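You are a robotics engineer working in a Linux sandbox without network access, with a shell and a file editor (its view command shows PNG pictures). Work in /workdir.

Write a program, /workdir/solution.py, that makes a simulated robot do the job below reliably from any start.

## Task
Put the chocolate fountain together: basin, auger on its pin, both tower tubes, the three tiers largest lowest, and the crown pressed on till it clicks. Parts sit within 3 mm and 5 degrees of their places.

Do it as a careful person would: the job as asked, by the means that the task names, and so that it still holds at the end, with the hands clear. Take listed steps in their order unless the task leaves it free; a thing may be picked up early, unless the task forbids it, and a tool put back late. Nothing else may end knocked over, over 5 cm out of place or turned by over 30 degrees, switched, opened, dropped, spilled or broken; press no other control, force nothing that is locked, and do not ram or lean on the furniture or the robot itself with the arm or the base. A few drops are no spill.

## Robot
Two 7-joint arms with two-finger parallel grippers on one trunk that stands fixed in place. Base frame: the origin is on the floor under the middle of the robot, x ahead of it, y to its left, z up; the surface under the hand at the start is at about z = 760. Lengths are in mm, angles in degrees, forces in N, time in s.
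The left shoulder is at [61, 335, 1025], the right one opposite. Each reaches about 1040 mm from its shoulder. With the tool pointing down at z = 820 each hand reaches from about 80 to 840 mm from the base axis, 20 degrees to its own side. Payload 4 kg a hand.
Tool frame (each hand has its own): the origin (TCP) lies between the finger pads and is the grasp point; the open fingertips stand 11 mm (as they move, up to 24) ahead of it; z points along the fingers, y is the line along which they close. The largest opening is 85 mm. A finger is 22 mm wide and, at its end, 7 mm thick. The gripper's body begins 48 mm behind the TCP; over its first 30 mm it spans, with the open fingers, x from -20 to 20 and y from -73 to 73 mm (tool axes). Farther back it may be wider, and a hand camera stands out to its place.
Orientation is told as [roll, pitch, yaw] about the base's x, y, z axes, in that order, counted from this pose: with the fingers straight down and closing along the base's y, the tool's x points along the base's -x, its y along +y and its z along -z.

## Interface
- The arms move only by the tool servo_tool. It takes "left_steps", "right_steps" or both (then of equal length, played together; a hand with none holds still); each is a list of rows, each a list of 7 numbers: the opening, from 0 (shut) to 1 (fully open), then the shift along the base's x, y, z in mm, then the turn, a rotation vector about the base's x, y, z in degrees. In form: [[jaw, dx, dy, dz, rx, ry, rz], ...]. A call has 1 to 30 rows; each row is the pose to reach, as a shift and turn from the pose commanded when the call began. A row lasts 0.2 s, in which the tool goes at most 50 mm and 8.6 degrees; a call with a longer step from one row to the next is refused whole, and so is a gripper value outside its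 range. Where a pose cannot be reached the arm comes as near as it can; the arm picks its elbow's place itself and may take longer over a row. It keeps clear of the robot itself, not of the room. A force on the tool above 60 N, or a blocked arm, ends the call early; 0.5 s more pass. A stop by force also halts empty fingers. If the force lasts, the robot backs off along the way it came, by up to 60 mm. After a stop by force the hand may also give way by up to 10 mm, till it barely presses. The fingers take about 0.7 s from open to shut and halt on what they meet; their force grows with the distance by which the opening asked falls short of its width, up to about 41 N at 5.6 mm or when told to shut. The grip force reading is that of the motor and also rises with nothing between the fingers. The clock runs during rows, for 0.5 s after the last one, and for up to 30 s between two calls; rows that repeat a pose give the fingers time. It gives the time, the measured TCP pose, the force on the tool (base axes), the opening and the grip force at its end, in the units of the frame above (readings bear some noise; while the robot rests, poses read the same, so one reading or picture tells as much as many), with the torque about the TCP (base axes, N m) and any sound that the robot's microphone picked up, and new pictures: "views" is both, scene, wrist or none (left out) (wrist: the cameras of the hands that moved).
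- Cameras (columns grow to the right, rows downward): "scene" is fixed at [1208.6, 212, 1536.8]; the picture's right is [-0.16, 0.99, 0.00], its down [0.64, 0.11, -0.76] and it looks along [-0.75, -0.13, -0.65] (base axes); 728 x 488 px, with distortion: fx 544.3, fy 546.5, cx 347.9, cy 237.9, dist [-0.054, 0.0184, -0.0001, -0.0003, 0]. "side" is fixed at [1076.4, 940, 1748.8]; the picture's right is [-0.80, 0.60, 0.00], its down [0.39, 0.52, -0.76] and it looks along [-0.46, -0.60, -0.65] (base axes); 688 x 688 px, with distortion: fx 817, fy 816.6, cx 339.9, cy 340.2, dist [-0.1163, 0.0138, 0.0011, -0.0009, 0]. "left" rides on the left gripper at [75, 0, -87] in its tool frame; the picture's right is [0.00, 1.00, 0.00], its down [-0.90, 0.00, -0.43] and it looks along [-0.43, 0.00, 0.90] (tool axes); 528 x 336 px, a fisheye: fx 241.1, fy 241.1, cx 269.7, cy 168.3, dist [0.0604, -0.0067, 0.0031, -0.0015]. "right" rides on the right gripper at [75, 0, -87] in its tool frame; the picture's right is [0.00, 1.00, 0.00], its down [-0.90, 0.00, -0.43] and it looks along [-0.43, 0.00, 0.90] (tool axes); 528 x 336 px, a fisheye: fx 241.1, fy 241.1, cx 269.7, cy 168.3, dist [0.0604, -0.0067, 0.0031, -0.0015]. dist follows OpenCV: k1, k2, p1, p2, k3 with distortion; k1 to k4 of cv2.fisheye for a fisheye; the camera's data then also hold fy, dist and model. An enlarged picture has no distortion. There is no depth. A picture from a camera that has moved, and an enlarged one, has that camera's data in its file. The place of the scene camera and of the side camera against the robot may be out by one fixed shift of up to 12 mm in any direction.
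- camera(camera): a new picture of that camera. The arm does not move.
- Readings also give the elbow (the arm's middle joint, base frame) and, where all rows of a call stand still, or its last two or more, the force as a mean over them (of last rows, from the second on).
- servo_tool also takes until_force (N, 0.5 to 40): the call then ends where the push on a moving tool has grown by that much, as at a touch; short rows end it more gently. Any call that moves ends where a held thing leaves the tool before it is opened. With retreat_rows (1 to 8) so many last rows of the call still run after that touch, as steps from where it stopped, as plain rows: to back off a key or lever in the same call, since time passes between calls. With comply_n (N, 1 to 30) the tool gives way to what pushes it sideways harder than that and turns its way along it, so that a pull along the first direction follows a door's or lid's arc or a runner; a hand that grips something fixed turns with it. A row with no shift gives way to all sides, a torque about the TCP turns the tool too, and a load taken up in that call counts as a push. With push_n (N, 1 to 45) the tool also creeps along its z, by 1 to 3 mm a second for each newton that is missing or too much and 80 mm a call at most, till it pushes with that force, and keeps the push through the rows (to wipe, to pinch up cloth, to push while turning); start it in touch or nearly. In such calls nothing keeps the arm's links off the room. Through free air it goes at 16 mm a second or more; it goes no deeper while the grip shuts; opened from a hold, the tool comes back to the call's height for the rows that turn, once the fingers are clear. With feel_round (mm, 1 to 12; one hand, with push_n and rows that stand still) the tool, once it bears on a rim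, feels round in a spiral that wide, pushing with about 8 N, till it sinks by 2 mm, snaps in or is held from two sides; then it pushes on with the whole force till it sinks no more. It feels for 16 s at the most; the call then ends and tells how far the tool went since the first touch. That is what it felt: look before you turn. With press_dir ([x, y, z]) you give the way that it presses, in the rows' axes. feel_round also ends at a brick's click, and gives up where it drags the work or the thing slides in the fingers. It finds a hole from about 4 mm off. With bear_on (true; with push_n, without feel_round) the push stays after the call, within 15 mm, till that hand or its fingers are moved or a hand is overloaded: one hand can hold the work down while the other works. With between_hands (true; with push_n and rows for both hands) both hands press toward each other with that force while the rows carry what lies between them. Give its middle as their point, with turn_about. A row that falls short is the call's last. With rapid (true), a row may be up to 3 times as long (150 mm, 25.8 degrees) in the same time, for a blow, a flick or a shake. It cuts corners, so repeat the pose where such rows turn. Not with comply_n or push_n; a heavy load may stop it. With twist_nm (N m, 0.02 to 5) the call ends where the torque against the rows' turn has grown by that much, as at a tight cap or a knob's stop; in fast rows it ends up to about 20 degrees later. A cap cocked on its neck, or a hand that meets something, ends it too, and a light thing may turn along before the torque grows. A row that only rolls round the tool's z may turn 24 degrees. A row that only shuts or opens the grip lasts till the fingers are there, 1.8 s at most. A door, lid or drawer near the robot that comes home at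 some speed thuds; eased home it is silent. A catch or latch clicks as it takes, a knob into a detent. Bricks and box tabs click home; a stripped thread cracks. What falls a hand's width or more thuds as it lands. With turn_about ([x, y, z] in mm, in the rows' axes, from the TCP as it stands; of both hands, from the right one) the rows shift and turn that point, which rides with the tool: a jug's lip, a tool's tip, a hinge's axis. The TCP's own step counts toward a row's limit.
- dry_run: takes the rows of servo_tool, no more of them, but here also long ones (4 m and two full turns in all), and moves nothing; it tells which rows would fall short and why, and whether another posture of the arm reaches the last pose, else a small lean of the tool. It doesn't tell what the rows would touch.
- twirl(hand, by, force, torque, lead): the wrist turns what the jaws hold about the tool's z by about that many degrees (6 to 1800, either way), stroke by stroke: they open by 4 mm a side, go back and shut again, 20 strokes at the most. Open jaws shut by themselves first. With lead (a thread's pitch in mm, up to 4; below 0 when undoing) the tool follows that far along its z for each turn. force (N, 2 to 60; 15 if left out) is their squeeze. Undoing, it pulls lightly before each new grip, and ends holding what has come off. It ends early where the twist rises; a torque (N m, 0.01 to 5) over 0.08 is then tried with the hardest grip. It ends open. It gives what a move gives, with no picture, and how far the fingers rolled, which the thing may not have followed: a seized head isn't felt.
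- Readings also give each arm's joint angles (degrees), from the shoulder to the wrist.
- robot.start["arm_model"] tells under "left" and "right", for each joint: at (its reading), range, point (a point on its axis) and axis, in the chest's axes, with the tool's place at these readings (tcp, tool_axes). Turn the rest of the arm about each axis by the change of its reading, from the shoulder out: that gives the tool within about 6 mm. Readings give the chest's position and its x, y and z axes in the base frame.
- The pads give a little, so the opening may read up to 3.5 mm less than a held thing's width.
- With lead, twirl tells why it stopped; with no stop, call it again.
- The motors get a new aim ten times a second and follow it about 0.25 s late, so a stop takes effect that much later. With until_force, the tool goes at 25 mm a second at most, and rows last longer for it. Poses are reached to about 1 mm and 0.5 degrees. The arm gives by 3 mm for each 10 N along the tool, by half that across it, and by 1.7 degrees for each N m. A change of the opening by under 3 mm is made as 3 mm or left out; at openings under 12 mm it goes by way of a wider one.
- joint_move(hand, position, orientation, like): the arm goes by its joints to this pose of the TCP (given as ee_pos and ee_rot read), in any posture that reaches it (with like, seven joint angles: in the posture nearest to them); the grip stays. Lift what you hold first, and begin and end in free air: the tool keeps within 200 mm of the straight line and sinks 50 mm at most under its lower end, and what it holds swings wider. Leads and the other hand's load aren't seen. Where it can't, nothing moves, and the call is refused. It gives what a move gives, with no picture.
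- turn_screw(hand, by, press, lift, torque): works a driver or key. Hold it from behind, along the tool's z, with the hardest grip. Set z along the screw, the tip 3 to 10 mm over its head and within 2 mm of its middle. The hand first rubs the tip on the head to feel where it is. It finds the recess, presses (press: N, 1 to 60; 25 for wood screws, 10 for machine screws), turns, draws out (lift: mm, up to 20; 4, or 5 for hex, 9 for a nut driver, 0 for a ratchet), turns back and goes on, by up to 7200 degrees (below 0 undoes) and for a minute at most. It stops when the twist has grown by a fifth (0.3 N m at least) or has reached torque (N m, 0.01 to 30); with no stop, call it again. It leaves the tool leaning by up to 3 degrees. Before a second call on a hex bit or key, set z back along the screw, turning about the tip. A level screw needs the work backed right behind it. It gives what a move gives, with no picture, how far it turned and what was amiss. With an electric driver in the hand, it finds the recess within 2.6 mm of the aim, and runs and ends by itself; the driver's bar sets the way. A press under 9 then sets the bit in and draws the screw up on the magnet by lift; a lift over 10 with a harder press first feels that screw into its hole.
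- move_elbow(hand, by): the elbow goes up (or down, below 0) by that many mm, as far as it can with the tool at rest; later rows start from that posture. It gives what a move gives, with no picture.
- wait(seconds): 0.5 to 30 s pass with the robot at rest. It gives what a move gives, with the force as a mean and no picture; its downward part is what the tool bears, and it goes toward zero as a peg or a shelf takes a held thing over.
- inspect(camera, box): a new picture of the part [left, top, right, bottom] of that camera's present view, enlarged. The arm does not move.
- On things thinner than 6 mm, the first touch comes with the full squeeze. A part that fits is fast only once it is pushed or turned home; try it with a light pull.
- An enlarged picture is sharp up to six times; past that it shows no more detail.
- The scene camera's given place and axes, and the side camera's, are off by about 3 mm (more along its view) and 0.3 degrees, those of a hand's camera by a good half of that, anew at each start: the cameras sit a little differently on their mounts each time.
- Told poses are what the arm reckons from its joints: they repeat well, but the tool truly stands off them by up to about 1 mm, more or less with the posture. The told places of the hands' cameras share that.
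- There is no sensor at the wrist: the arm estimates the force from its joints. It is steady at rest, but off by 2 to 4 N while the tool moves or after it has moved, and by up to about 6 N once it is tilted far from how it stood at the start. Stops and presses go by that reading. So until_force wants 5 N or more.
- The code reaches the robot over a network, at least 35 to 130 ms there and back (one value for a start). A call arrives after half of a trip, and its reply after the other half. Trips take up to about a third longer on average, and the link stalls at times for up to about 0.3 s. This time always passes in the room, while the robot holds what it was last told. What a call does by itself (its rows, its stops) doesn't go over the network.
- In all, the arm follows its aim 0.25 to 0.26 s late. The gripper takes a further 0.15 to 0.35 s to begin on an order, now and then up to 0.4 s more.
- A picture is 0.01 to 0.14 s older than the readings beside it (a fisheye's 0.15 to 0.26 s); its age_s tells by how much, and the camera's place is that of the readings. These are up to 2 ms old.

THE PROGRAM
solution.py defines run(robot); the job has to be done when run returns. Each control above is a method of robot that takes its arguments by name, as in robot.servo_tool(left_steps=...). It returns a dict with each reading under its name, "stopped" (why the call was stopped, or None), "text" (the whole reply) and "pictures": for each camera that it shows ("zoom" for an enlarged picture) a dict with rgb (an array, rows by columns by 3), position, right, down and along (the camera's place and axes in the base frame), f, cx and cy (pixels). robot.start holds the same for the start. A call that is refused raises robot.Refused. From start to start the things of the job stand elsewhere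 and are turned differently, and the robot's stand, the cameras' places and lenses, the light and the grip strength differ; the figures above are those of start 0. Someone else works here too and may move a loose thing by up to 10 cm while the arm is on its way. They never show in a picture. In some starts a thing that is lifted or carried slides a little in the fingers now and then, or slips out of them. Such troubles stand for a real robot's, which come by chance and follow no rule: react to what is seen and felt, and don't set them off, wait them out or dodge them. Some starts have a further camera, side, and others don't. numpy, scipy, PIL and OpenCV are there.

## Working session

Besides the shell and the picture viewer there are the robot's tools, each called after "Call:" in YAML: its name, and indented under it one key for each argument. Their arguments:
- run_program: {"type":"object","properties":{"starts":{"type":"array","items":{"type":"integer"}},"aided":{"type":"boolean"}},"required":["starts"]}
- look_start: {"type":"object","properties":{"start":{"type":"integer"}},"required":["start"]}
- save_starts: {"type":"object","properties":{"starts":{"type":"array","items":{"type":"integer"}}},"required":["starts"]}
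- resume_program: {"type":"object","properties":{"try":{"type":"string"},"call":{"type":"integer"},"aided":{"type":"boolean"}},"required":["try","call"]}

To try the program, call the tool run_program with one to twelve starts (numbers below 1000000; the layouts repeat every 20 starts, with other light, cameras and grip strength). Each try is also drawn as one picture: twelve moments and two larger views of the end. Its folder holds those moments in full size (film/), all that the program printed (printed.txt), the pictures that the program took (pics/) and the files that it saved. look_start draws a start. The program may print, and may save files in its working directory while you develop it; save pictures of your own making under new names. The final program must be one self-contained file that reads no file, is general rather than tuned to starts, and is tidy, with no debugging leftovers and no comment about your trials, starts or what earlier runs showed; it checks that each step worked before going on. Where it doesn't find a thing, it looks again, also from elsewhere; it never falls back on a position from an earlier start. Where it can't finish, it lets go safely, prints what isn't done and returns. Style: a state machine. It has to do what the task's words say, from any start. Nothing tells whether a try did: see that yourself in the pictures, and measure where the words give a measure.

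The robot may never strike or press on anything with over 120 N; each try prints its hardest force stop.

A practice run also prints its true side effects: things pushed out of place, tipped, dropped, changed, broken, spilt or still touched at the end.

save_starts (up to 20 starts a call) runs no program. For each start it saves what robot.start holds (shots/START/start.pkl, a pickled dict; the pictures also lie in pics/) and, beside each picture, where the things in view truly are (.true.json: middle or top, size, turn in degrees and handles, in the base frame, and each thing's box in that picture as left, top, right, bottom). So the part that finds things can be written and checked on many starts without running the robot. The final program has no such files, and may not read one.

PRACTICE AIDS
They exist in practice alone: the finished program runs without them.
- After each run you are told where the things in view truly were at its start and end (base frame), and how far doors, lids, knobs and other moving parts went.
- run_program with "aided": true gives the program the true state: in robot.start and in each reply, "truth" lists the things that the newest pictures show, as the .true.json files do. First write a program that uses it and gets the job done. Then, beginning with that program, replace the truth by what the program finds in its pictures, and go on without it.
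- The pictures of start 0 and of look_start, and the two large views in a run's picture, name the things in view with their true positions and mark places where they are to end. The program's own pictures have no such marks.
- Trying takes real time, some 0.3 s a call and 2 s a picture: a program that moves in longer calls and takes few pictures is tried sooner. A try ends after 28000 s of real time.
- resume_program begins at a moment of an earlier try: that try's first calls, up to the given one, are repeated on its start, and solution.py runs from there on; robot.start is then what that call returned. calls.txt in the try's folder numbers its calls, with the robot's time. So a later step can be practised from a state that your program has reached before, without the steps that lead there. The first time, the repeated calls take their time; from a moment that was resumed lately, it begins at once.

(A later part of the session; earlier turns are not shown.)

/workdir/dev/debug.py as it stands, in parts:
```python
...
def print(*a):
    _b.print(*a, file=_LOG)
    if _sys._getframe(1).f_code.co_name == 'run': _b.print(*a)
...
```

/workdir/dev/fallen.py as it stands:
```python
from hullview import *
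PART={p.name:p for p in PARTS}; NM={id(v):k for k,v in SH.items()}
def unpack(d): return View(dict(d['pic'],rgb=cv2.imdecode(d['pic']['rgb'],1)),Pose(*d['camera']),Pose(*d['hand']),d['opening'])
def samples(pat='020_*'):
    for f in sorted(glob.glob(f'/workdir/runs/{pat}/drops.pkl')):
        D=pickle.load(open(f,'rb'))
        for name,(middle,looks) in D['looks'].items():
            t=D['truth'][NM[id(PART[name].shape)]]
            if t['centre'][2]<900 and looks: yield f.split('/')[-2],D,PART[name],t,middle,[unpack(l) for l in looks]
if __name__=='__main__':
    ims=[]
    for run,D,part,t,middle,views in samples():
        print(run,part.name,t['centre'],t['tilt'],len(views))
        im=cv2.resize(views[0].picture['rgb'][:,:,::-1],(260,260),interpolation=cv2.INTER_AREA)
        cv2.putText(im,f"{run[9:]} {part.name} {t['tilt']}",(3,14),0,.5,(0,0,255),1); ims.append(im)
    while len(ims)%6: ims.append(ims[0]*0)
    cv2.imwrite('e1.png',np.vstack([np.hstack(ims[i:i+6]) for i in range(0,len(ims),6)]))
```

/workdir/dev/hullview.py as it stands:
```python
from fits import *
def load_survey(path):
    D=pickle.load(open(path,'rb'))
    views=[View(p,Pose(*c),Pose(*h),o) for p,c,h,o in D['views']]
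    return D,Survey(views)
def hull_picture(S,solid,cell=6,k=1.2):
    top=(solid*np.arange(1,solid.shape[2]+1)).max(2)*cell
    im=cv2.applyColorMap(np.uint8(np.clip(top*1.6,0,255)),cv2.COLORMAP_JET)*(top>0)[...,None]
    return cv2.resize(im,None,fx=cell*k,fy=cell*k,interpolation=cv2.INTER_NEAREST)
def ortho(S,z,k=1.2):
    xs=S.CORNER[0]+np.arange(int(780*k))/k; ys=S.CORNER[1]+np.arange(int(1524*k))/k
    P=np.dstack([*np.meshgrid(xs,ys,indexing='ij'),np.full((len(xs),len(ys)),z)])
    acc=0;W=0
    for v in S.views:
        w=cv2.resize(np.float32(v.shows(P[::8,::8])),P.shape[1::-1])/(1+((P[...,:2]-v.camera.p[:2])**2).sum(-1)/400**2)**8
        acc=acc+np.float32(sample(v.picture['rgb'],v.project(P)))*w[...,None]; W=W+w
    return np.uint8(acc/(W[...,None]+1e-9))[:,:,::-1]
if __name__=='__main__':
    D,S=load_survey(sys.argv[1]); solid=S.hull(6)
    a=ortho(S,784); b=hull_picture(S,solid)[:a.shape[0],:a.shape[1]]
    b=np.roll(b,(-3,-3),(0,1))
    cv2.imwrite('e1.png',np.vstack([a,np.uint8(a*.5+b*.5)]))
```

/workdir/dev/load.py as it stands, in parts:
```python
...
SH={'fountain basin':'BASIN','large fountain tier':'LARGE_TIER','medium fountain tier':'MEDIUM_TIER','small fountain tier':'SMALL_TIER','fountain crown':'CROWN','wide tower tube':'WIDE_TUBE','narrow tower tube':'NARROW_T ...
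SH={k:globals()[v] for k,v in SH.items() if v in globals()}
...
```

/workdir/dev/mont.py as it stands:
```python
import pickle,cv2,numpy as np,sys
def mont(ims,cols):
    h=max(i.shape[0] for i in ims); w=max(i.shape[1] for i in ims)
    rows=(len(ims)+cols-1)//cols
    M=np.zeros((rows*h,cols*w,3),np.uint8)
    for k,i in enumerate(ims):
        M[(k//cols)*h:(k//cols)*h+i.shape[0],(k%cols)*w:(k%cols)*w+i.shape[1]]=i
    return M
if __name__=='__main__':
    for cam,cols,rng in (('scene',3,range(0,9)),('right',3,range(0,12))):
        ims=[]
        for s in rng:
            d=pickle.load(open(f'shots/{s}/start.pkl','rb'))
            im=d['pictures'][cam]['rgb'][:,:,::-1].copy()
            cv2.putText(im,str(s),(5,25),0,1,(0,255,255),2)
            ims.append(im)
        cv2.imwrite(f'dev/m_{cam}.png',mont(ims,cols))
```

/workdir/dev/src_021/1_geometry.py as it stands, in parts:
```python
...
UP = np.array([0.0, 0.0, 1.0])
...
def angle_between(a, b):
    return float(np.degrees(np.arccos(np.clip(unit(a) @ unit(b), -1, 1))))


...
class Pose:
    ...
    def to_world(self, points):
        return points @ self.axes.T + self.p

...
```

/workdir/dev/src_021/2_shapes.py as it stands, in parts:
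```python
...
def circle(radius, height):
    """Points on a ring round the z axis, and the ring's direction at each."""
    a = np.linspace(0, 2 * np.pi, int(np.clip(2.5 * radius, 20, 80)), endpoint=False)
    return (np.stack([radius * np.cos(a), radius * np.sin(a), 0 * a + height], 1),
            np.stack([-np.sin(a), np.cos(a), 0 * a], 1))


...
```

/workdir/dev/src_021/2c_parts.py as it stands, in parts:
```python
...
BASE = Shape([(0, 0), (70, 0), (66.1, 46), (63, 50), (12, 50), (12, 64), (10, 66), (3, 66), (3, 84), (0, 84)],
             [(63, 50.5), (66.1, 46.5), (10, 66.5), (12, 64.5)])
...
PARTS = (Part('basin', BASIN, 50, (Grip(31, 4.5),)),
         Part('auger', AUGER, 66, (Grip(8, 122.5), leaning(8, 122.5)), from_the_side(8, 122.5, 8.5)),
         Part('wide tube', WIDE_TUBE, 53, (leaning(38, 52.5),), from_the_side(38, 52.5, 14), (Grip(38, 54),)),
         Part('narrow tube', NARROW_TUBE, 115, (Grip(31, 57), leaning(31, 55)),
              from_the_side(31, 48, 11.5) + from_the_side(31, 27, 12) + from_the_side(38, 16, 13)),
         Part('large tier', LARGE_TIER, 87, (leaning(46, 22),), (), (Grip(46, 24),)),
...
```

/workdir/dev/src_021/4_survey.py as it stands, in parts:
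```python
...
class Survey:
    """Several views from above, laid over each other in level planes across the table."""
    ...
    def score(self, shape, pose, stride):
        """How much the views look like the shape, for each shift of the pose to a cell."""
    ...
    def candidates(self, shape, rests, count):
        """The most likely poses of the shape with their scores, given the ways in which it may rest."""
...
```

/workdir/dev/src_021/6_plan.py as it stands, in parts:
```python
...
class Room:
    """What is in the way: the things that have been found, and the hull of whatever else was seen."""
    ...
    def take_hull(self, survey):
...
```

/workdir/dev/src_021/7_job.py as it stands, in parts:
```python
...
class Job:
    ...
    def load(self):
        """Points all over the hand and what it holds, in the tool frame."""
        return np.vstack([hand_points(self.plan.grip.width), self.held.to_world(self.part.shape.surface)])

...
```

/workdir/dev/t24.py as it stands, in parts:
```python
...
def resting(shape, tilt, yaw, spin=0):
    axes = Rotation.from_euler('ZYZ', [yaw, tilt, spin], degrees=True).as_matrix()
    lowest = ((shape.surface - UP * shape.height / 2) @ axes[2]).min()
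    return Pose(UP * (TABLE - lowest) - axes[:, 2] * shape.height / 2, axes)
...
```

```bash
cd /workdir; for s in 100 101 105 109; do echo == $s; grep -n -B6 -A14 "left the tool\|no longer" runs/021_start$s/log.txt | cut -c1-190 | head -30; done
```

```text
== 100
28-   verify fountain ba m=0.88 mid=[504.98  70.16 827.71] tilt=0.1 moved=[-0.04  0.2  -0.29]
29-approach auger t=357.6 #173
30-   plan right (8, 122, 0, 0, 0) 30.0  [ 11.  44. -30.  70.  22.  71.  24.] [ 29.  46. -30.  55.  22.  83.   6.] 0 1
31-   still_there auger m=0.52 mid=[567.94 -77.2  841.69] tilt=0.0 moved=[-0.25 -0.27 -0.06]
32-   still_there auger m=0.60 mid=[568.04 -77.04 841.48] tilt=0.0 moved=[ 0.09  0.16 -0.21]
33-   still_there auger m=0.59 mid=[567.98 -77.08 841.28] tilt=0.0 moved=[-0.06 -0.05 -0.2 ]
34:   #193 servo_tool [569.4, -77.3, 1019.1] F [-0.4, -0.7, -1.9] w 0.0 ['stopped in row 2 (right hand): the held thing left the tool']
35:auger: stopped in row 2 (right hand): the held thing left the tool; the commanded pose is now the measured one
36-recover auger t=392.6 #193
37-survey auger t=397.0 #197
38-   find_base fountain ba m=0.88 mid=[504.46  70.11 828.01] tilt=0.0 moved=[0.46 0.11 0.01]
39-   measure large fount m=0.77 mid=[564.89 524.72 778.92] tilt=0.0
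40-   measure medium foun m=0.30 mid=[564.92 525.99 780.72] tilt=0.0
41-   measure wide tower  m=0.65 mid=[ 519.5  -178.76  798.07] tilt=0.0
42-   measure auger m=0.61 mid=[568.07 -76.47 841.88] tilt=0.0
43-   find_spin auger m=0.64 mid=[568.09 -76.59 841.89] tilt=0.0 moved=[ 0.02 -0.12  0.01]
44-   find_spin ? m=0.93 mid=[568.09 -76.59 841.89] tilt=0.0 moved=[ 0. -0.  0.]
45-   measure narrow towe m=0.72 mid=[ 503.08 -376.43  804.29] tilt=0.0
46-   measure fountain cr m=0.70 mid=[ 424.41 -242.48  771.4 ] tilt=0.0
47-   measure medium foun m=0.37 mid=[ 572.28 -294.99  780.07] tilt=0.0
48-   measure small fount m=0.75 mid=[ 572.25 -292.97  777.65] tilt=0.0
49-   measure medium foun m=0.70 mid=[462.95 -74.04 780.48] tilt=0.0
--
82-   verify narrow towe m=0.78 mid=[505.4   70.3  919.63] tilt=0.1 moved=[0.94 0.19 0.63]
83-approach large tier t=717.8 #386
84-   plan left (46, 22, 45, -11, 0) 68.0  [-58.  66. -33.  68. -11.  70. 119.] [-25.  48. -47. 104. -21.  33.  99.] 0 39
85-   still_there large fount m=0.70 mid=[565.57 525.74 779.17] tilt=0.0 moved=[0.68 1.02 0.25]
86-   still_there large fount m=0.73 mid=[565.22 525.46 779.1 ] tilt=0.0 moved=[-0.35 -0.29 -0.07]
87-   still_there large fount m=0.05 mid=[559.73 523.03 779.11] tilt=0.0 moved=[-5.49 -2.43  0.02]
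88:large tier: it is no longer where it was
== 101
82-   verify medium foun m=0.72 mid=[505.79  20.54 906.67] tilt=0.2 moved=[0.74 0.49 0.17]
83-approach small tier t=628.4 #362
84-   plan right (38, 18, 0, 0, 0) 60.0  [ -8.  36. -28. 116.  29.  35.  35.] [ 24.  42. -28.  66.  19.  76. -36.] 0 22
85-   still_there small fount m=0.72 mid=[ 437.61 -251.19  777.9 ] tilt=0.0 moved=[ 0.36 -0.43  0.11]
86-   still_there small fount m=0.71 mid=[ 437.53 -250.73  777.97] tilt=0.0 moved=[-0.08  0.46  0.07]
87-   still_there small fount m=0.70 mid=[ 437.39 -250.64  777.8 ] tilt=0.0 moved=[-0.15  0.09 -0.17]
88:   #379 servo_tool [464.6, -142.0, 841.3] F [-0.7, 0.2, -0.8] w 26.7 ['stopped in row 4 (right hand): the held thing left the tool']
89:small tier: stopped in row 4 (right hand): the held thing left the tool; the commanded pose is now the measured one
90-recover small tier t=651.5 #379
91-survey small tier t=657.6 #383
92-   find_base fountain ba m=0.81 mid=[504.97  19.7  828.1 ] tilt=0.0 moved=[ 0.97 -0.3   0.1 ]
93-   measure fountain cr m=0.67 mid=[ 462.65 -428.75  771.42] tilt=0.0
94-   measure small fount m=0.64 mid=[ 436.06 -158.89  777.76] tilt=0.0
95-approach small tier t=785.5 #438
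96-   plan right (38, 18, 0, 0, 0) 60.0  [  4.  39. -30. 111.  30.  38.  37.] [ 23.  42. -30.  66.  21.  76.   7.] 0 22
97-   still_there small fount m=0.74 mid=[ 436.69 -158.99  777.91] tilt=0.0 moved=[ 0.63 -0.1   0.15]
98-   still_there small fount m=0.68 mid=[ 436.2  -158.64  777.87] tilt=0.0 moved=[-0.49  0.35 -0.03]
99-   still_there small fount m=0.71 mid=[ 436.13 -158.84  778.01] tilt=0.0 moved=[-0.07 -0.19  0.14]
100-   check_tower fountain ba m=0.79 mid=[504.22  19.36 828.03] tilt=0.0 moved=[-0.75 -0.34  0.03]
101-   check_grip small fount m=0.75 mid=[ 504.91   19.8  1007.93] tilt=0.3 moved=[-0.07  0.16  0.21]
102-   check_grip small fount m=0.76 mid=[ 504.89   19.77 1007.86] tilt=0.3 moved=[0.08 0.43 0.22]
103-   #466 servo_tool [505.6, 18.9, 957.7] F [-1.0, -0.4, -0.3] w 37.1 ['stopped in row 9 (right hand): touch']
== 105
61-   verify narrow towe m=0.85 mid=[405.43  20.3  920.16] tilt=0.1 moved=[ 0.45 -0.06  1.16]
62-approach large tier t=496.8 #284
63-   plan left (46, 22, 45, -11, 0) 68.0  [-62.  58. -32.  91.  -9.  65. 132.] [-13.  48. -43.  99. -18.  51. 111.] 0 39
64-   still_there large fount m=0.74 mid=[432.73 459.29 778.63] tilt=0.0 moved=[-1.    0.85 -0.18]
65-   still_there large fount m=0.72 mid=[432.87 458.71 778.87] tilt=0.0 moved=[ 0.13 -0.58  0.24]
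66-   still_there large fount m=0.70 mid=[432.85 458.69 778.99] tilt=0.0 moved=[-0.02 -0.02  0.12]
67:   #303 servo_tool [426.5, 354.8, 856.3] F [-0.6, 0.9, -1.0] w 19.2 ['stopped in row 4 (left hand): the held thing left the tool']
68:large tier: stopped in row 4 (left hand): the held thing left the tool; the commanded pose is now the measured one
69-recover large tier t=532.7 #303
70-survey large tier t=538.5 #307
71-   find_base fountain ba m=0.87 mid=[405.19  20.38 827.64] tilt=0.0 moved=[ 1.19  0.38 -0.36]
72-   measure large fount m=0.75 mid=[434.65 408.03 778.7 ] tilt=0.0
73-   measure medium foun m=0.32 mid=[434.68 409.4  780.63] tilt=0.0
74-   measure fountain cr m=0.67 mid=[ 358.34 -341.3   771.48] tilt=0.0
75-   measure medium foun m=0.39 mid=[ 383.15 -440.62  780.07] tilt=0.0
76-   measure small fount m=0.74 mid=[ 383.15 -438.62  777.76] tilt=0.0
77-   measure medium foun m=0.75 mid=[ 310.38 -157.18  780.52] tilt=0.0
78-approach large tier t=682.5 #370
79-   plan left (46, 22, 45, -11, 0) 68.0  [-54.  59. -34.  89.  -4.  69. 134.] [-19.  45. -48. 110. -24.  35. 106.] 0 38
80-   still_there large fount m=0.74 mid=[434.03 409.44 778.92] tilt=0.0 moved=[-0.62  1.41  0.22]
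81-   still_there large fount m=0.72 mid=[434.49 408.86 778.98] tilt=0.0 moved=[ 0.47 -0.57  0.06]
82-   still_there large fount m=0.70 mid=[434.47 408.72 778.94] tilt=0.0 moved=[-0.03 -0.14 -0.04]
== 109
15-   measure wide tower  m=0.72 mid=[ 520.04 -240.39  810.27] tilt=0.0
16-   measure medium foun m=0.79 mid=[ 411.09 -183.42  780.49] tilt=0.0
17-approach basin t=288.1 #133
18-   plan left (31, 4, 0, 0, 0) 53.0  [ -0.  43. -29. 105.  30.  40.  29.] [ 24.  47. -32.  84.  28.  57.  42.] 0 17
19-   still_there fountain ba m=0.88 mid=[480.94 185.69 777.83] tilt=0.0 moved=[-0.57  0.59 -0.61]
20-   still_there fountain ba m=0.03 mid=[484.35 191.63 777.96] tilt=0.0 moved=[3.41 5.94 0.13]
21:basin: it is no longer where it was
22-recover basin t=306.6 #141
23-survey basin t=309.1 #142
24-   find_base chocolate f m=0.75 mid=[455.58 -30.41 801.8 ] tilt=0.0 moved=[ 1.58 -0.41 -0.2 ]
25-   measure fountain ba m=0.89 mid=[491.15 253.4  778.32] tilt=0.0
26-   measure auger m=0.60 mid=[ 520.03 -180.06  841.9 ] tilt=0.0
27-   find_spin auger m=0.62 mid=[ 519.99 -179.76  841.72] tilt=0.0 moved=[-0.03  0.3  -0.18]
28-   find_spin ? m=0.92 mid=[ 520.01 -179.76  841.72] tilt=0.0 moved=[ 0.02  0.   -0.  ]
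29-   measure narrow towe m=0.73 mid=[ 579.96 -361.74  804.48] tilt=0.0
30-   measure fountain cr m=0.71 mid=[ 423.72 -484.92  771.26] tilt=0.0
31-   measure large fount m=0.73 mid=[433.95 478.46 778.71] tilt=0.0
32-   measure medium foun m=0.28 mid=[433.27 479.63 780.68] tilt=0.0
33-   measure medium foun m=0.77 mid=[ 410.85 -183.57  780.52] tilt=0.0
34-   measure small fount m=0.40 mid=[ 410.87 -181.56  777.91] tilt=0.0
35-   measure small fount m=0.76 mid=[ 393.27 -328.04  777.69] tilt=0.0
```

```bash
cd /workdir/dev; cat fits.py load.py; cat > t25.py <<'E'
from fallen import *
import time,os
def solid_of(room): return room.distances<0
ims=[]
for f in sorted(glob.glob('/workdir/runs/020_*/drops.pkl')):
    D=pickle.load(open(f,'rb')); d=os.path.dirname(f)
    D0,S0=load_survey(glob.glob(d+'/survey*.pkl')[0])
    r0=Room(); r0.things={k:(SH[n],Pose(p,a)) for k,(n,p,a) in D0['things'].items()}; r0.take_hull(S0)
    S=Survey([unpack(v) for v in D['views']])
    r=Room(); r.things={'base':(BASE,Pose(D['axis']))}
    fallen=[]
    for p in PARTS:
        t=D['truth'][NM[id(p.shape)]]; c=np.array(t['centre'])
        if t['tilt']<4 and c[2]>750: r.things[p.name]=(p.shape,Pose(c-UP*p.shape.height/2))
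        elif c[2]>750: fallen.append((p.name,c))
    r.take_hull(S)
    pickle.dump((r0.distances,r.distances,fallen),open(f'/tmp/h{d.split("start")[-1]}.pkl','wb'))
    new=(r.distances<0)&(r0.distances>8)
    a=ortho(S,775,0.8); b=hull_picture(S,new,k=.8)[:a.shape[0],:a.shape[1]]
    im=np.uint8(a*.6+b*.6*(b.sum(2,keepdims=True)>0)).copy()
    for n,c in fallen: cv2.circle(im,(int((c[1]-S.CORNER[1])*.8),int((c[0]-S.CORNER[0])*.8)),4,(0,0,255),-1)
    ims.append(cv2.resize(im[:560],None,fx=.7,fy=.7,interpolation=cv2.INTER_AREA))
while len(ims)%2: ims.append(ims[0]*0)
cv2.imwrite('e1.png',np.vstack([np.hstack(ims[i:i+2]) for i in range(0,len(ims),2)]))
E
python t25.py
```

```text
import sys; sys.path.insert(0,'/workdir/dev')
from load import *
NAME={'chocolate fountain base':BASE,**SH}
def fits(run): return pickle.load(open(f'/workdir/runs/{run}/fits.pkl','rb'))
def fview(f):
    pic=dict(f['pic'],rgb=cv2.imdecode(f['pic']['rgb'],1))
    v=View(pic,Pose(*f['camera']),Pose(*f['hand']),f['opening'])
    if 'hands' in f: v.in_the_way=[(Pose(p,a),o) for p,a,o in f['hands']]
    return v
def fothers(f): return [(NAME[n],Pose(p,a)) for n,p,a in f['others']]
def fdraw(f,pose=None):
    v=fview(f); im=draw(v,NAME[f['name']],pose or Pose(*f['pose']),fothers(f))
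    cv2.putText(im,f"{f['who']} {f['name']} {f['match']:.2f}",(4,18),0,0.6,(0,0,255),1)
    return im
if __name__=='__main__':
    F=fits(sys.argv[1]); sel=[f for f in F if sys.argv[2] in f['who'] and (len(sys.argv)<4 or sys.argv[3] in f['name'])]
    print(len(sel))
    ims=[cv2.resize(fdraw(f),(500,500),interpolation=cv2.INTER_AREA) for f in sel[:12]]
    while len(ims)%min(4,len(ims)): ims.append(ims[0]*0)
    n=min(4,len(ims))
    cv2.imwrite('/workdir/dev/e1.png',np.vstack([np.hstack(ims[i:i+n]) for i in range(0,len(ims),n)]))
import pickle,glob,sys,os,numpy as np,cv2
sys.path.insert(0,'/workdir/dev')
from mont import mont
for f in sorted(glob.glob('/workdir/src/*.py')): exec(compile(open(f).read(),f,'exec'),globals())
np.set_printoptions(precision=2,suppress=True,linewidth=160)
STARTS=(21,24,26,28,30,31,35,36)
def data(s): return pickle.load(open(f'/workdir/runs/009_start{s}/data.pkl','rb'))
def told(pic): return Pose(pic['position'],np.stack([pic['right'],pic['down'],pic['along']],1))
def handpose(pos,rot): return Pose(pos,Rotation.from_euler('xyz',rot,degrees=True).as_matrix()@FINGERS_DOWN)
def view_of(r,fix=None):
    H=handpose(r['pos'],r['rot']); C=told(r['pic'])
    if fix is not None: C=H@fix[r['hand']]@H.inverse()@C
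    return View(r['pic'],C,H,r['w'])
def draw(view,shape,pose,others=(),im=None,scale=1):
    if im is None: im=cv2.resize(view.picture['rgb'][:,:,::-1].copy(),None,fx=scale,fy=scale,interpolation=cv2.INTER_CUBIC)
    P,_=visible_outline(view,shape,pose,others)
    for u in (view.project(pose.to_world(P))+.5)*scale-.5: cv2.circle(im,(int(u[0]*16),int(u[1]*16)),14,(0,200,0),-1,cv2.LINE_AA,4)
    return im
SH={'fountain basin':'BASIN','large fountain tier':'LARGE_TIER','medium fountain tier':'MEDIUM_TIER','small fountain tier':'SMALL_TIER','fountain crown':'CROWN','wide tower tube':'WIDE_TUBE','narrow tower tube':'NARROW_TUBE','auger':'AUGER'}
SH={k:globals()[v] for k,v in SH.items() if v in globals()}
CAM=Pose([75,0,-87])
def calib(s):
    f=f'/workdir/dev/fix{s}.pkl'
    if os.path.exists(f): return {h:Pose(*v) for h,v in pickle.load(open(f,'rb')).items()}
    D=data(s); B=np.array(D['T']['chocolate fountain base']['centre']); B[2]=760; out={}
    for h in SIDE:
        views=[view_of(r) for r in D['calib'] if r['hand']==h]; pose=Pose(B)
        def place(q,v): return v.hand@CAM.nudged(q[:6]).inverse().inverse().inverse().inverse()@Pose([0,0,0]) if 0 else v.hand@CAM@CAM.nudged(q[:6]).inverse()@v.hand.inverse()@pose.shifted(q[6:9])
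        q,m=align([(v,*visible_outline(v,BASE,pose)) for v in views],place,[2,2,2,.2,.2,.2,3,3,.3],(3,3,3,2,2,2)+FINE)
        out[h]=CAM.nudged(q[:6])@CAM.inverse(); print(s,h,q,m)
    pickle.dump({h:(v.p,v.axes) for h,v in out.items()},open(f,'wb')); return out
def true_pose(t):
    return Pose([*t['centre'][:2],t['foot_top_z'][0]],rotation([0,0,t['yaw']]))Traceback (most recent call last):
  File "/workdir/dev/t25.py", line 8, in <module>
    r0=Room(); r0.things={k:(SH[n],Pose(p,a)) for k,(n,p,a) in D0['things'].items()}; r0.take_hull(S0)
                             ~~^^^
KeyError: 'chocolate fountain base'
```

View /workdir/dev/e1.png

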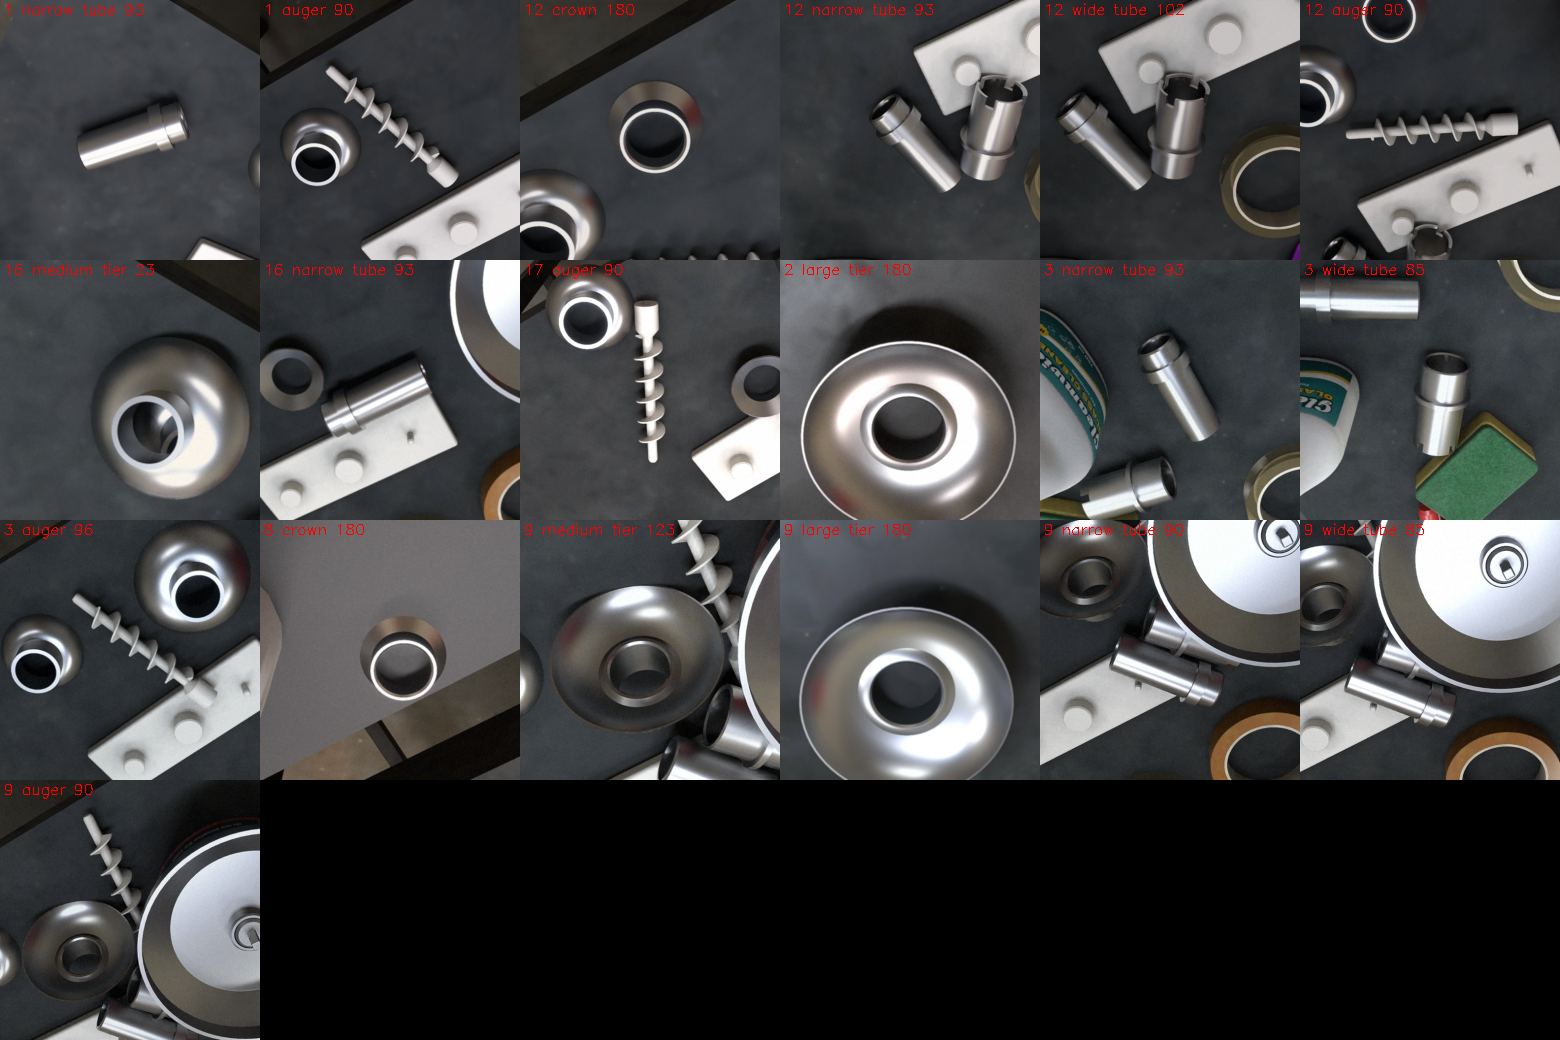

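```bash
cd /workdir/dev; sed -i 's/(SH\[n\],Pose(p,a)) for k/(NAME[n],Pose(p,a)) for k/' t25.py; python t25.py
```

```text
(no output)
```

View /workdir/dev/e1.png

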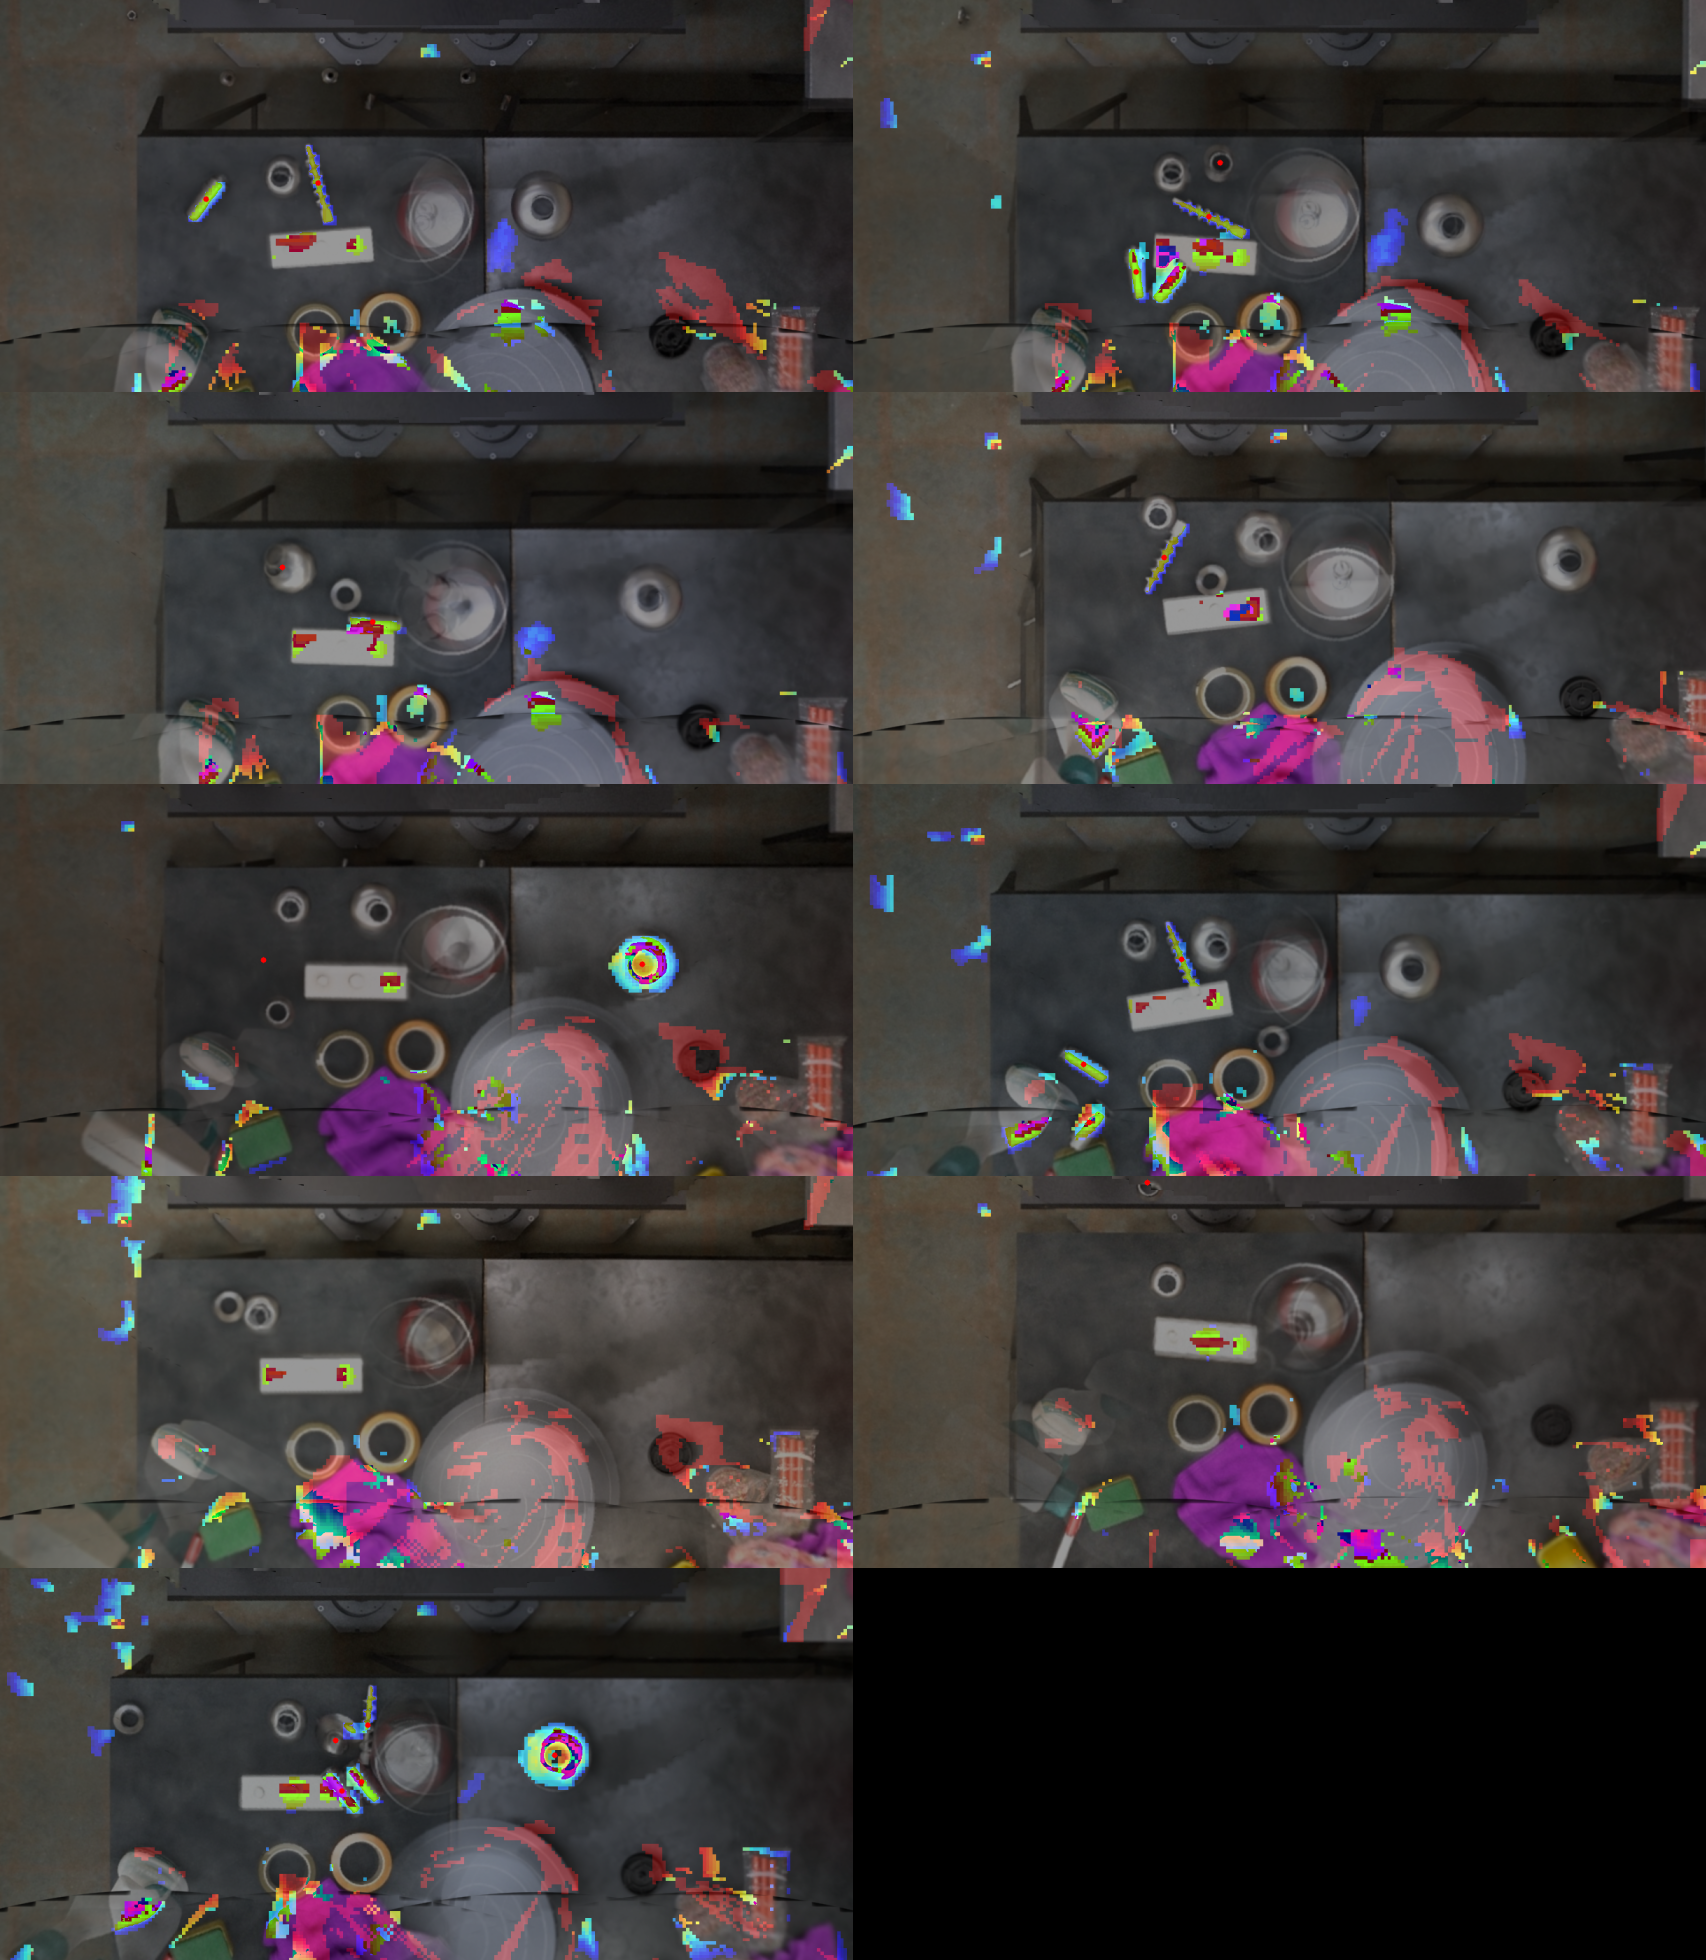

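```bash
cd /workdir/dev; cat > t26.py <<'E'
from fallen import *
import time,os
from t24 import resting
def coarse(shape):
    if shape.slender: return [resting(shape,tilt,yaw) for tilt in (75,90,105) for yaw in range(0,360,10)]
    return [resting(shape,tilt,yaw) for tilt in range(0,181,15) for yaw in np.linspace(0,360,int(1+24*np.sin(np.radians(tilt))),endpoint=False)]
k=int(sys.argv[1])
for i,f in enumerate(sorted(glob.glob('/workdir/runs/020_*/drops.pkl'))):
    if i%2!=k: continue
    D=pickle.load(open(f,'rb')); d=os.path.dirname(f)
    S=Survey([unpack(v) for v in D['views']])
    known=[(84,D['axis'])]; fallen=[]
    for p in PARTS:
        t=D['truth'][NM[id(p.shape)]]; c=np.array(t['centre'])
        if c[2]>750: known.append((p.shape.radius,c)) if t['tilt']<4 else fallen.append((p,c,t['tilt']))
    for p,c,tilt in fallen:
        t0=time.time(); out=[]
        for s,pose in S.candidates(p.shape,coarse(p.shape),30):
            m=pose.to_world(UP*p.shape.height/2)
            if any(np.hypot(*(m-q)[:2])<r for r,q in known): continue
            e=np.hypot(*(m-c)[:2]); other=any(np.hypot(*(m-q)[:2])<35 for pp,q,_ in fallen if pp is not p)
            out.append(f"{s:.2f}"+(f"*e{e:.0f},t{angle_between(pose.z,UP):.0f}" if e<25 else 'o' if other else ''))
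        print(d[-7:],p.name,tilt,round(time.time()-t0),' '.join(out[:9]),flush=True)
E
sed -i 's/^if __name__==.__main__.:/if __name__=="__main__":/' t24.py; (python t26.py 0 > /tmp/a & python t26.py 1 > /tmp/b; wait); cat /tmp/a /tmp/b
```

```text
_start1 auger 90 8 0.75*e1,t90 0.56 0.50o 0.49 0.47o 0.46 0.46 0.43 0.42
_start1 narrow tube 93 5 1.06*e1,t90 0.80 0.68o 0.67 0.65 0.65 0.63 0.60 0.60o
start16 narrow tube 93 6 0.80 0.79 0.77 0.64 0.63*e5,t90 0.58 0.57 0.56 0.55
start16 medium tier 23 9 0.37 0.34 0.32 0.32 0.29 0.29 0.29 0.28o 0.28
_start2 large tier 180 13 0.42 0.38*e7,t165 0.36 0.32 0.32 0.32 0.30 0.30 0.29
_start2 crown 39 4 0.65 0.51o 0.38 0.36 0.35 0.34 0.34 0.33 0.33
_start9 auger 90 7 0.69 0.54*e6,t90 0.50 0.45 0.44 0.44 0.43 0.43 0.42o
_start9 wide tube 85 8 0.85 0.83 0.75o 0.73 0.68 0.68 0.66 0.61 0.60*e6,t105
_start9 narrow tube 90 7 0.84 0.77 0.75 0.72o 0.69 0.68o 0.65o 0.63 0.62*e9,t75
_start9 large tier 180 9 0.45 0.40*e8,t165 0.39o 0.38 0.30 0.30 0.30 0.29 0.29o
_start9 medium tier 123 7 0.43o 0.42 0.39 0.37 0.35o 0.31 0.30 0.30o 0.29
start12 auger 90 8 0.74*e1,t90 0.53o 0.52o 0.48 0.45 0.44o 0.43 0.43 0.43
start12 wide tube 102 5 0.87*e1,t105 0.85o 0.82 0.77 0.74 0.72 0.71 0.68 0.66
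start12 narrow tube 93 5 1.04*e3,t90 0.81o 0.77 0.77 0.77 0.75 0.69 0.69 0.65
start12 crown 180 4 0.52*e2,t180 0.43 0.41o 0.39 0.39o 0.38o 0.36 0.33 0.33
start17 auger 90 7 0.89*e1,t90 0.45 0.45 0.44 0.44 0.43 0.42 0.41 0.41
_start3 auger 96 7 0.67 0.60*e6,t105 0.53 0.52o 0.50o 0.47o 0.45 0.44 0.44
_start3 wide tube 85 6 0.89*e2,t105 0.81 0.77o 0.75 0.73 0.71 0.66 0.65 0.62
_start3 narrow tube 93 7 1.02*e0,t90 1.00o 0.80 0.78 0.68 0.68 0.68o 0.61 0.57
_start8 crown 180 6 0.41 0.37 0.36 0.35 0.35 0.34 0.34 0.33 0.32*e25,t135
```

```bash
cd /workdir/dev; cat > t27.py <<'E'
from fallen import *
import time,os
from t24 import resting
def coarse(shape):
    if shape.slender: return [resting(shape,tilt,yaw) for tilt in (75,90,105) for yaw in range(0,360,10)]
    return [resting(shape,tilt,yaw) for tilt in range(0,181,15) for yaw in np.linspace(0,360,int(1+24*np.sin(np.radians(tilt))),endpoint=False)]
k=int(sys.argv[1]); out=[]
for i,f in enumerate(sorted(glob.glob('/workdir/runs/020_*/drops.pkl'))):
    if i%2!=k: continue
    D=pickle.load(open(f,'rb')); d=os.path.dirname(f)
    D0,S0=load_survey(glob.glob(d+'/survey*.pkl')[0])
    S=Survey([unpack(v) for v in D['views']])
    known=[(84,D['axis'])]; fallen=[]
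    for p in PARTS:
        t=D['truth'][NM[id(p.shape)]]; c=np.array(t['centre'])
        if c[2]>750: known.append((p.shape.radius,c)) if t['tilt']<4 else fallen.append((p,c,t['tilt']))
    for p,c,tilt in fallen:
        R=coarse(p.shape)
        now=np.array([S.score(p.shape,r,2) for r in R]); S.layers.clear()
        was=np.array([S0.score(p.shape,r,2) for r in R]); S0.layers.clear()
        out.append(dict(run=d[-7:],name=p.name,tilt=tilt,c=c,known=known,others=[q for pp,q,_ in fallen if pp is not p],now=np.float16(now),was=np.float16(was),drop=D['drops'].get(p.name,(c,))[0],first=[(NAME[n].radius,p_) for n,p_,a in D0['things'].values()]))
        pickle.dump(out.pop(),open(f'/tmp/sc_{d[-7:]}_{p.name[:5]}.pkl','wb'))
E
(python t27.py 0 & python t27.py 1; wait)
cat > t28.py <<'E'
from load import *
X,Y=np.meshgrid(120+4*np.arange(195),-762+4*np.arange(381),indexing='ij')
for f in sorted(glob.glob('/tmp/sc_*')):
    e=pickle.load(open(f,'rb')); now,was=np.float32(e['now']),np.float32(e['was'])
    dist=np.hypot(X-e['drop'][0],Y-e['drop'][1])
    wm=ndimage.maximum_filter(was,(1,3,3))
    V={'raw':now.max(0),'same.7':(now-.7*wm).max(0),'same.7c':(now-.7*np.maximum(wm,.15)).max(0),'max.7':now.max(0)-.7*wm.max(0),'max.7d':now.max(0)-.7*wm.max(0)-dist/2000,'same.5d':(now-.5*np.maximum(wm,.15)).max(0)-dist/2000}
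    line=f"{e['run']} {e['name'][:11]:11} {e['tilt']:3} fell {np.hypot(*(e['c']-e['drop'])[:2]):4.0f}"
    for name,best in V.items():
        peaks=np.argwhere(best==ndimage.maximum_filter(best,13)); peaks=peaks[np.argsort(-best[tuple(peaks.T)])[:60]]
        rank=0;res='-'
        for i,j in peaks:
            m=np.array([X[i,j],Y[i,j]])
            if any(np.hypot(*(m-q[:2]))<r for r,q in e['known']): continue
            if np.hypot(*(m-e['c'][:2]))<25: res=f'{rank+1}'; break
            if not any(np.hypot(*(m-q[:2]))<45 for q in e['others']): rank+=1
        line+=f' {name}:{res:3}'
    print(line)
E
python t28.py
```

```text
_start1 auger        90 fell  133 raw:1   same.7:1   same.7c:1   max.7:1   max.7d:1   same.5d:1  
_start1 narrow tube  93 fell  210 raw:1   same.7:1   same.7c:1   max.7:1   max.7d:1   same.5d:1  
_start2 crown        39 fell    2 raw:-   same.7:-   same.7c:-   max.7:-   max.7d:-   same.5d:-  
_start2 large tier  180 fell  246 raw:2   same.7:1   same.7c:1   max.7:1   max.7d:1   same.5d:1  
_start3 auger        96 fell   90 raw:1   same.7:1   same.7c:1   max.7:1   max.7d:1   same.5d:1  
_start3 narrow tube  93 fell  184 raw:1   same.7:1   same.7c:1   max.7:1   max.7d:1   same.5d:1  
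_start3 wide tube    85 fell  212 raw:1   same.7:1   same.7c:1   max.7:1   max.7d:1   same.5d:1  
_start8 crown       180 fell  244 raw:9   same.7:6   same.7c:3   max.7:6   max.7d:6   same.5d:-  
_start9 auger        90 fell  122 raw:2   same.7:2   same.7c:2   max.7:3   max.7d:2   same.5d:1  
_start9 large tier  180 fell  158 raw:2   same.7:1   same.7c:1   max.7:2   max.7d:1   same.5d:1  
_start9 medium tier 123 fell   16 raw:-   same.7:-   same.7c:-   max.7:32  max.7d:1   same.5d:-  
_start9 narrow tube  90 fell   57 raw:6   same.7:5   same.7c:4   max.7:-   max.7d:2   same.5d:2  
_start9 wide tube    85 fell   23 raw:7   same.7:1   same.7c:5   max.7:3   max.7d:2   same.5d:2  
start12 auger        90 fell   89 raw:1   same.7:1   same.7c:1   max.7:1   max.7d:1   same.5d:1  
start12 crown       180 fell   76 raw:1   same.7:1   same.7c:1   max.7:1   max.7d:1   same.5d:1  
start12 narrow tube  93 fell   89 raw:1   same.7:1   same.7c:1   max.7:1   max.7d:1   same.5d:1  
start12 wide tube   102 fell   79 raw:1   same.7:1   same.7c:1   max.7:1   max.7d:1   same.5d:1  
start16 medium tier  23 fell  229 raw:-   same.7:-   same.7c:-   max.7:-   max.7d:-   same.5d:-  
start16 narrow tube  93 fell  130 raw:5   same.7:1   same.7c:1   max.7:1   max.7d:1   same.5d:1  
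start17 auger        90 fell  192 raw:1   same.7:1   same.7c:1   max.7:1   max.7d:1   same.5d:1  
```

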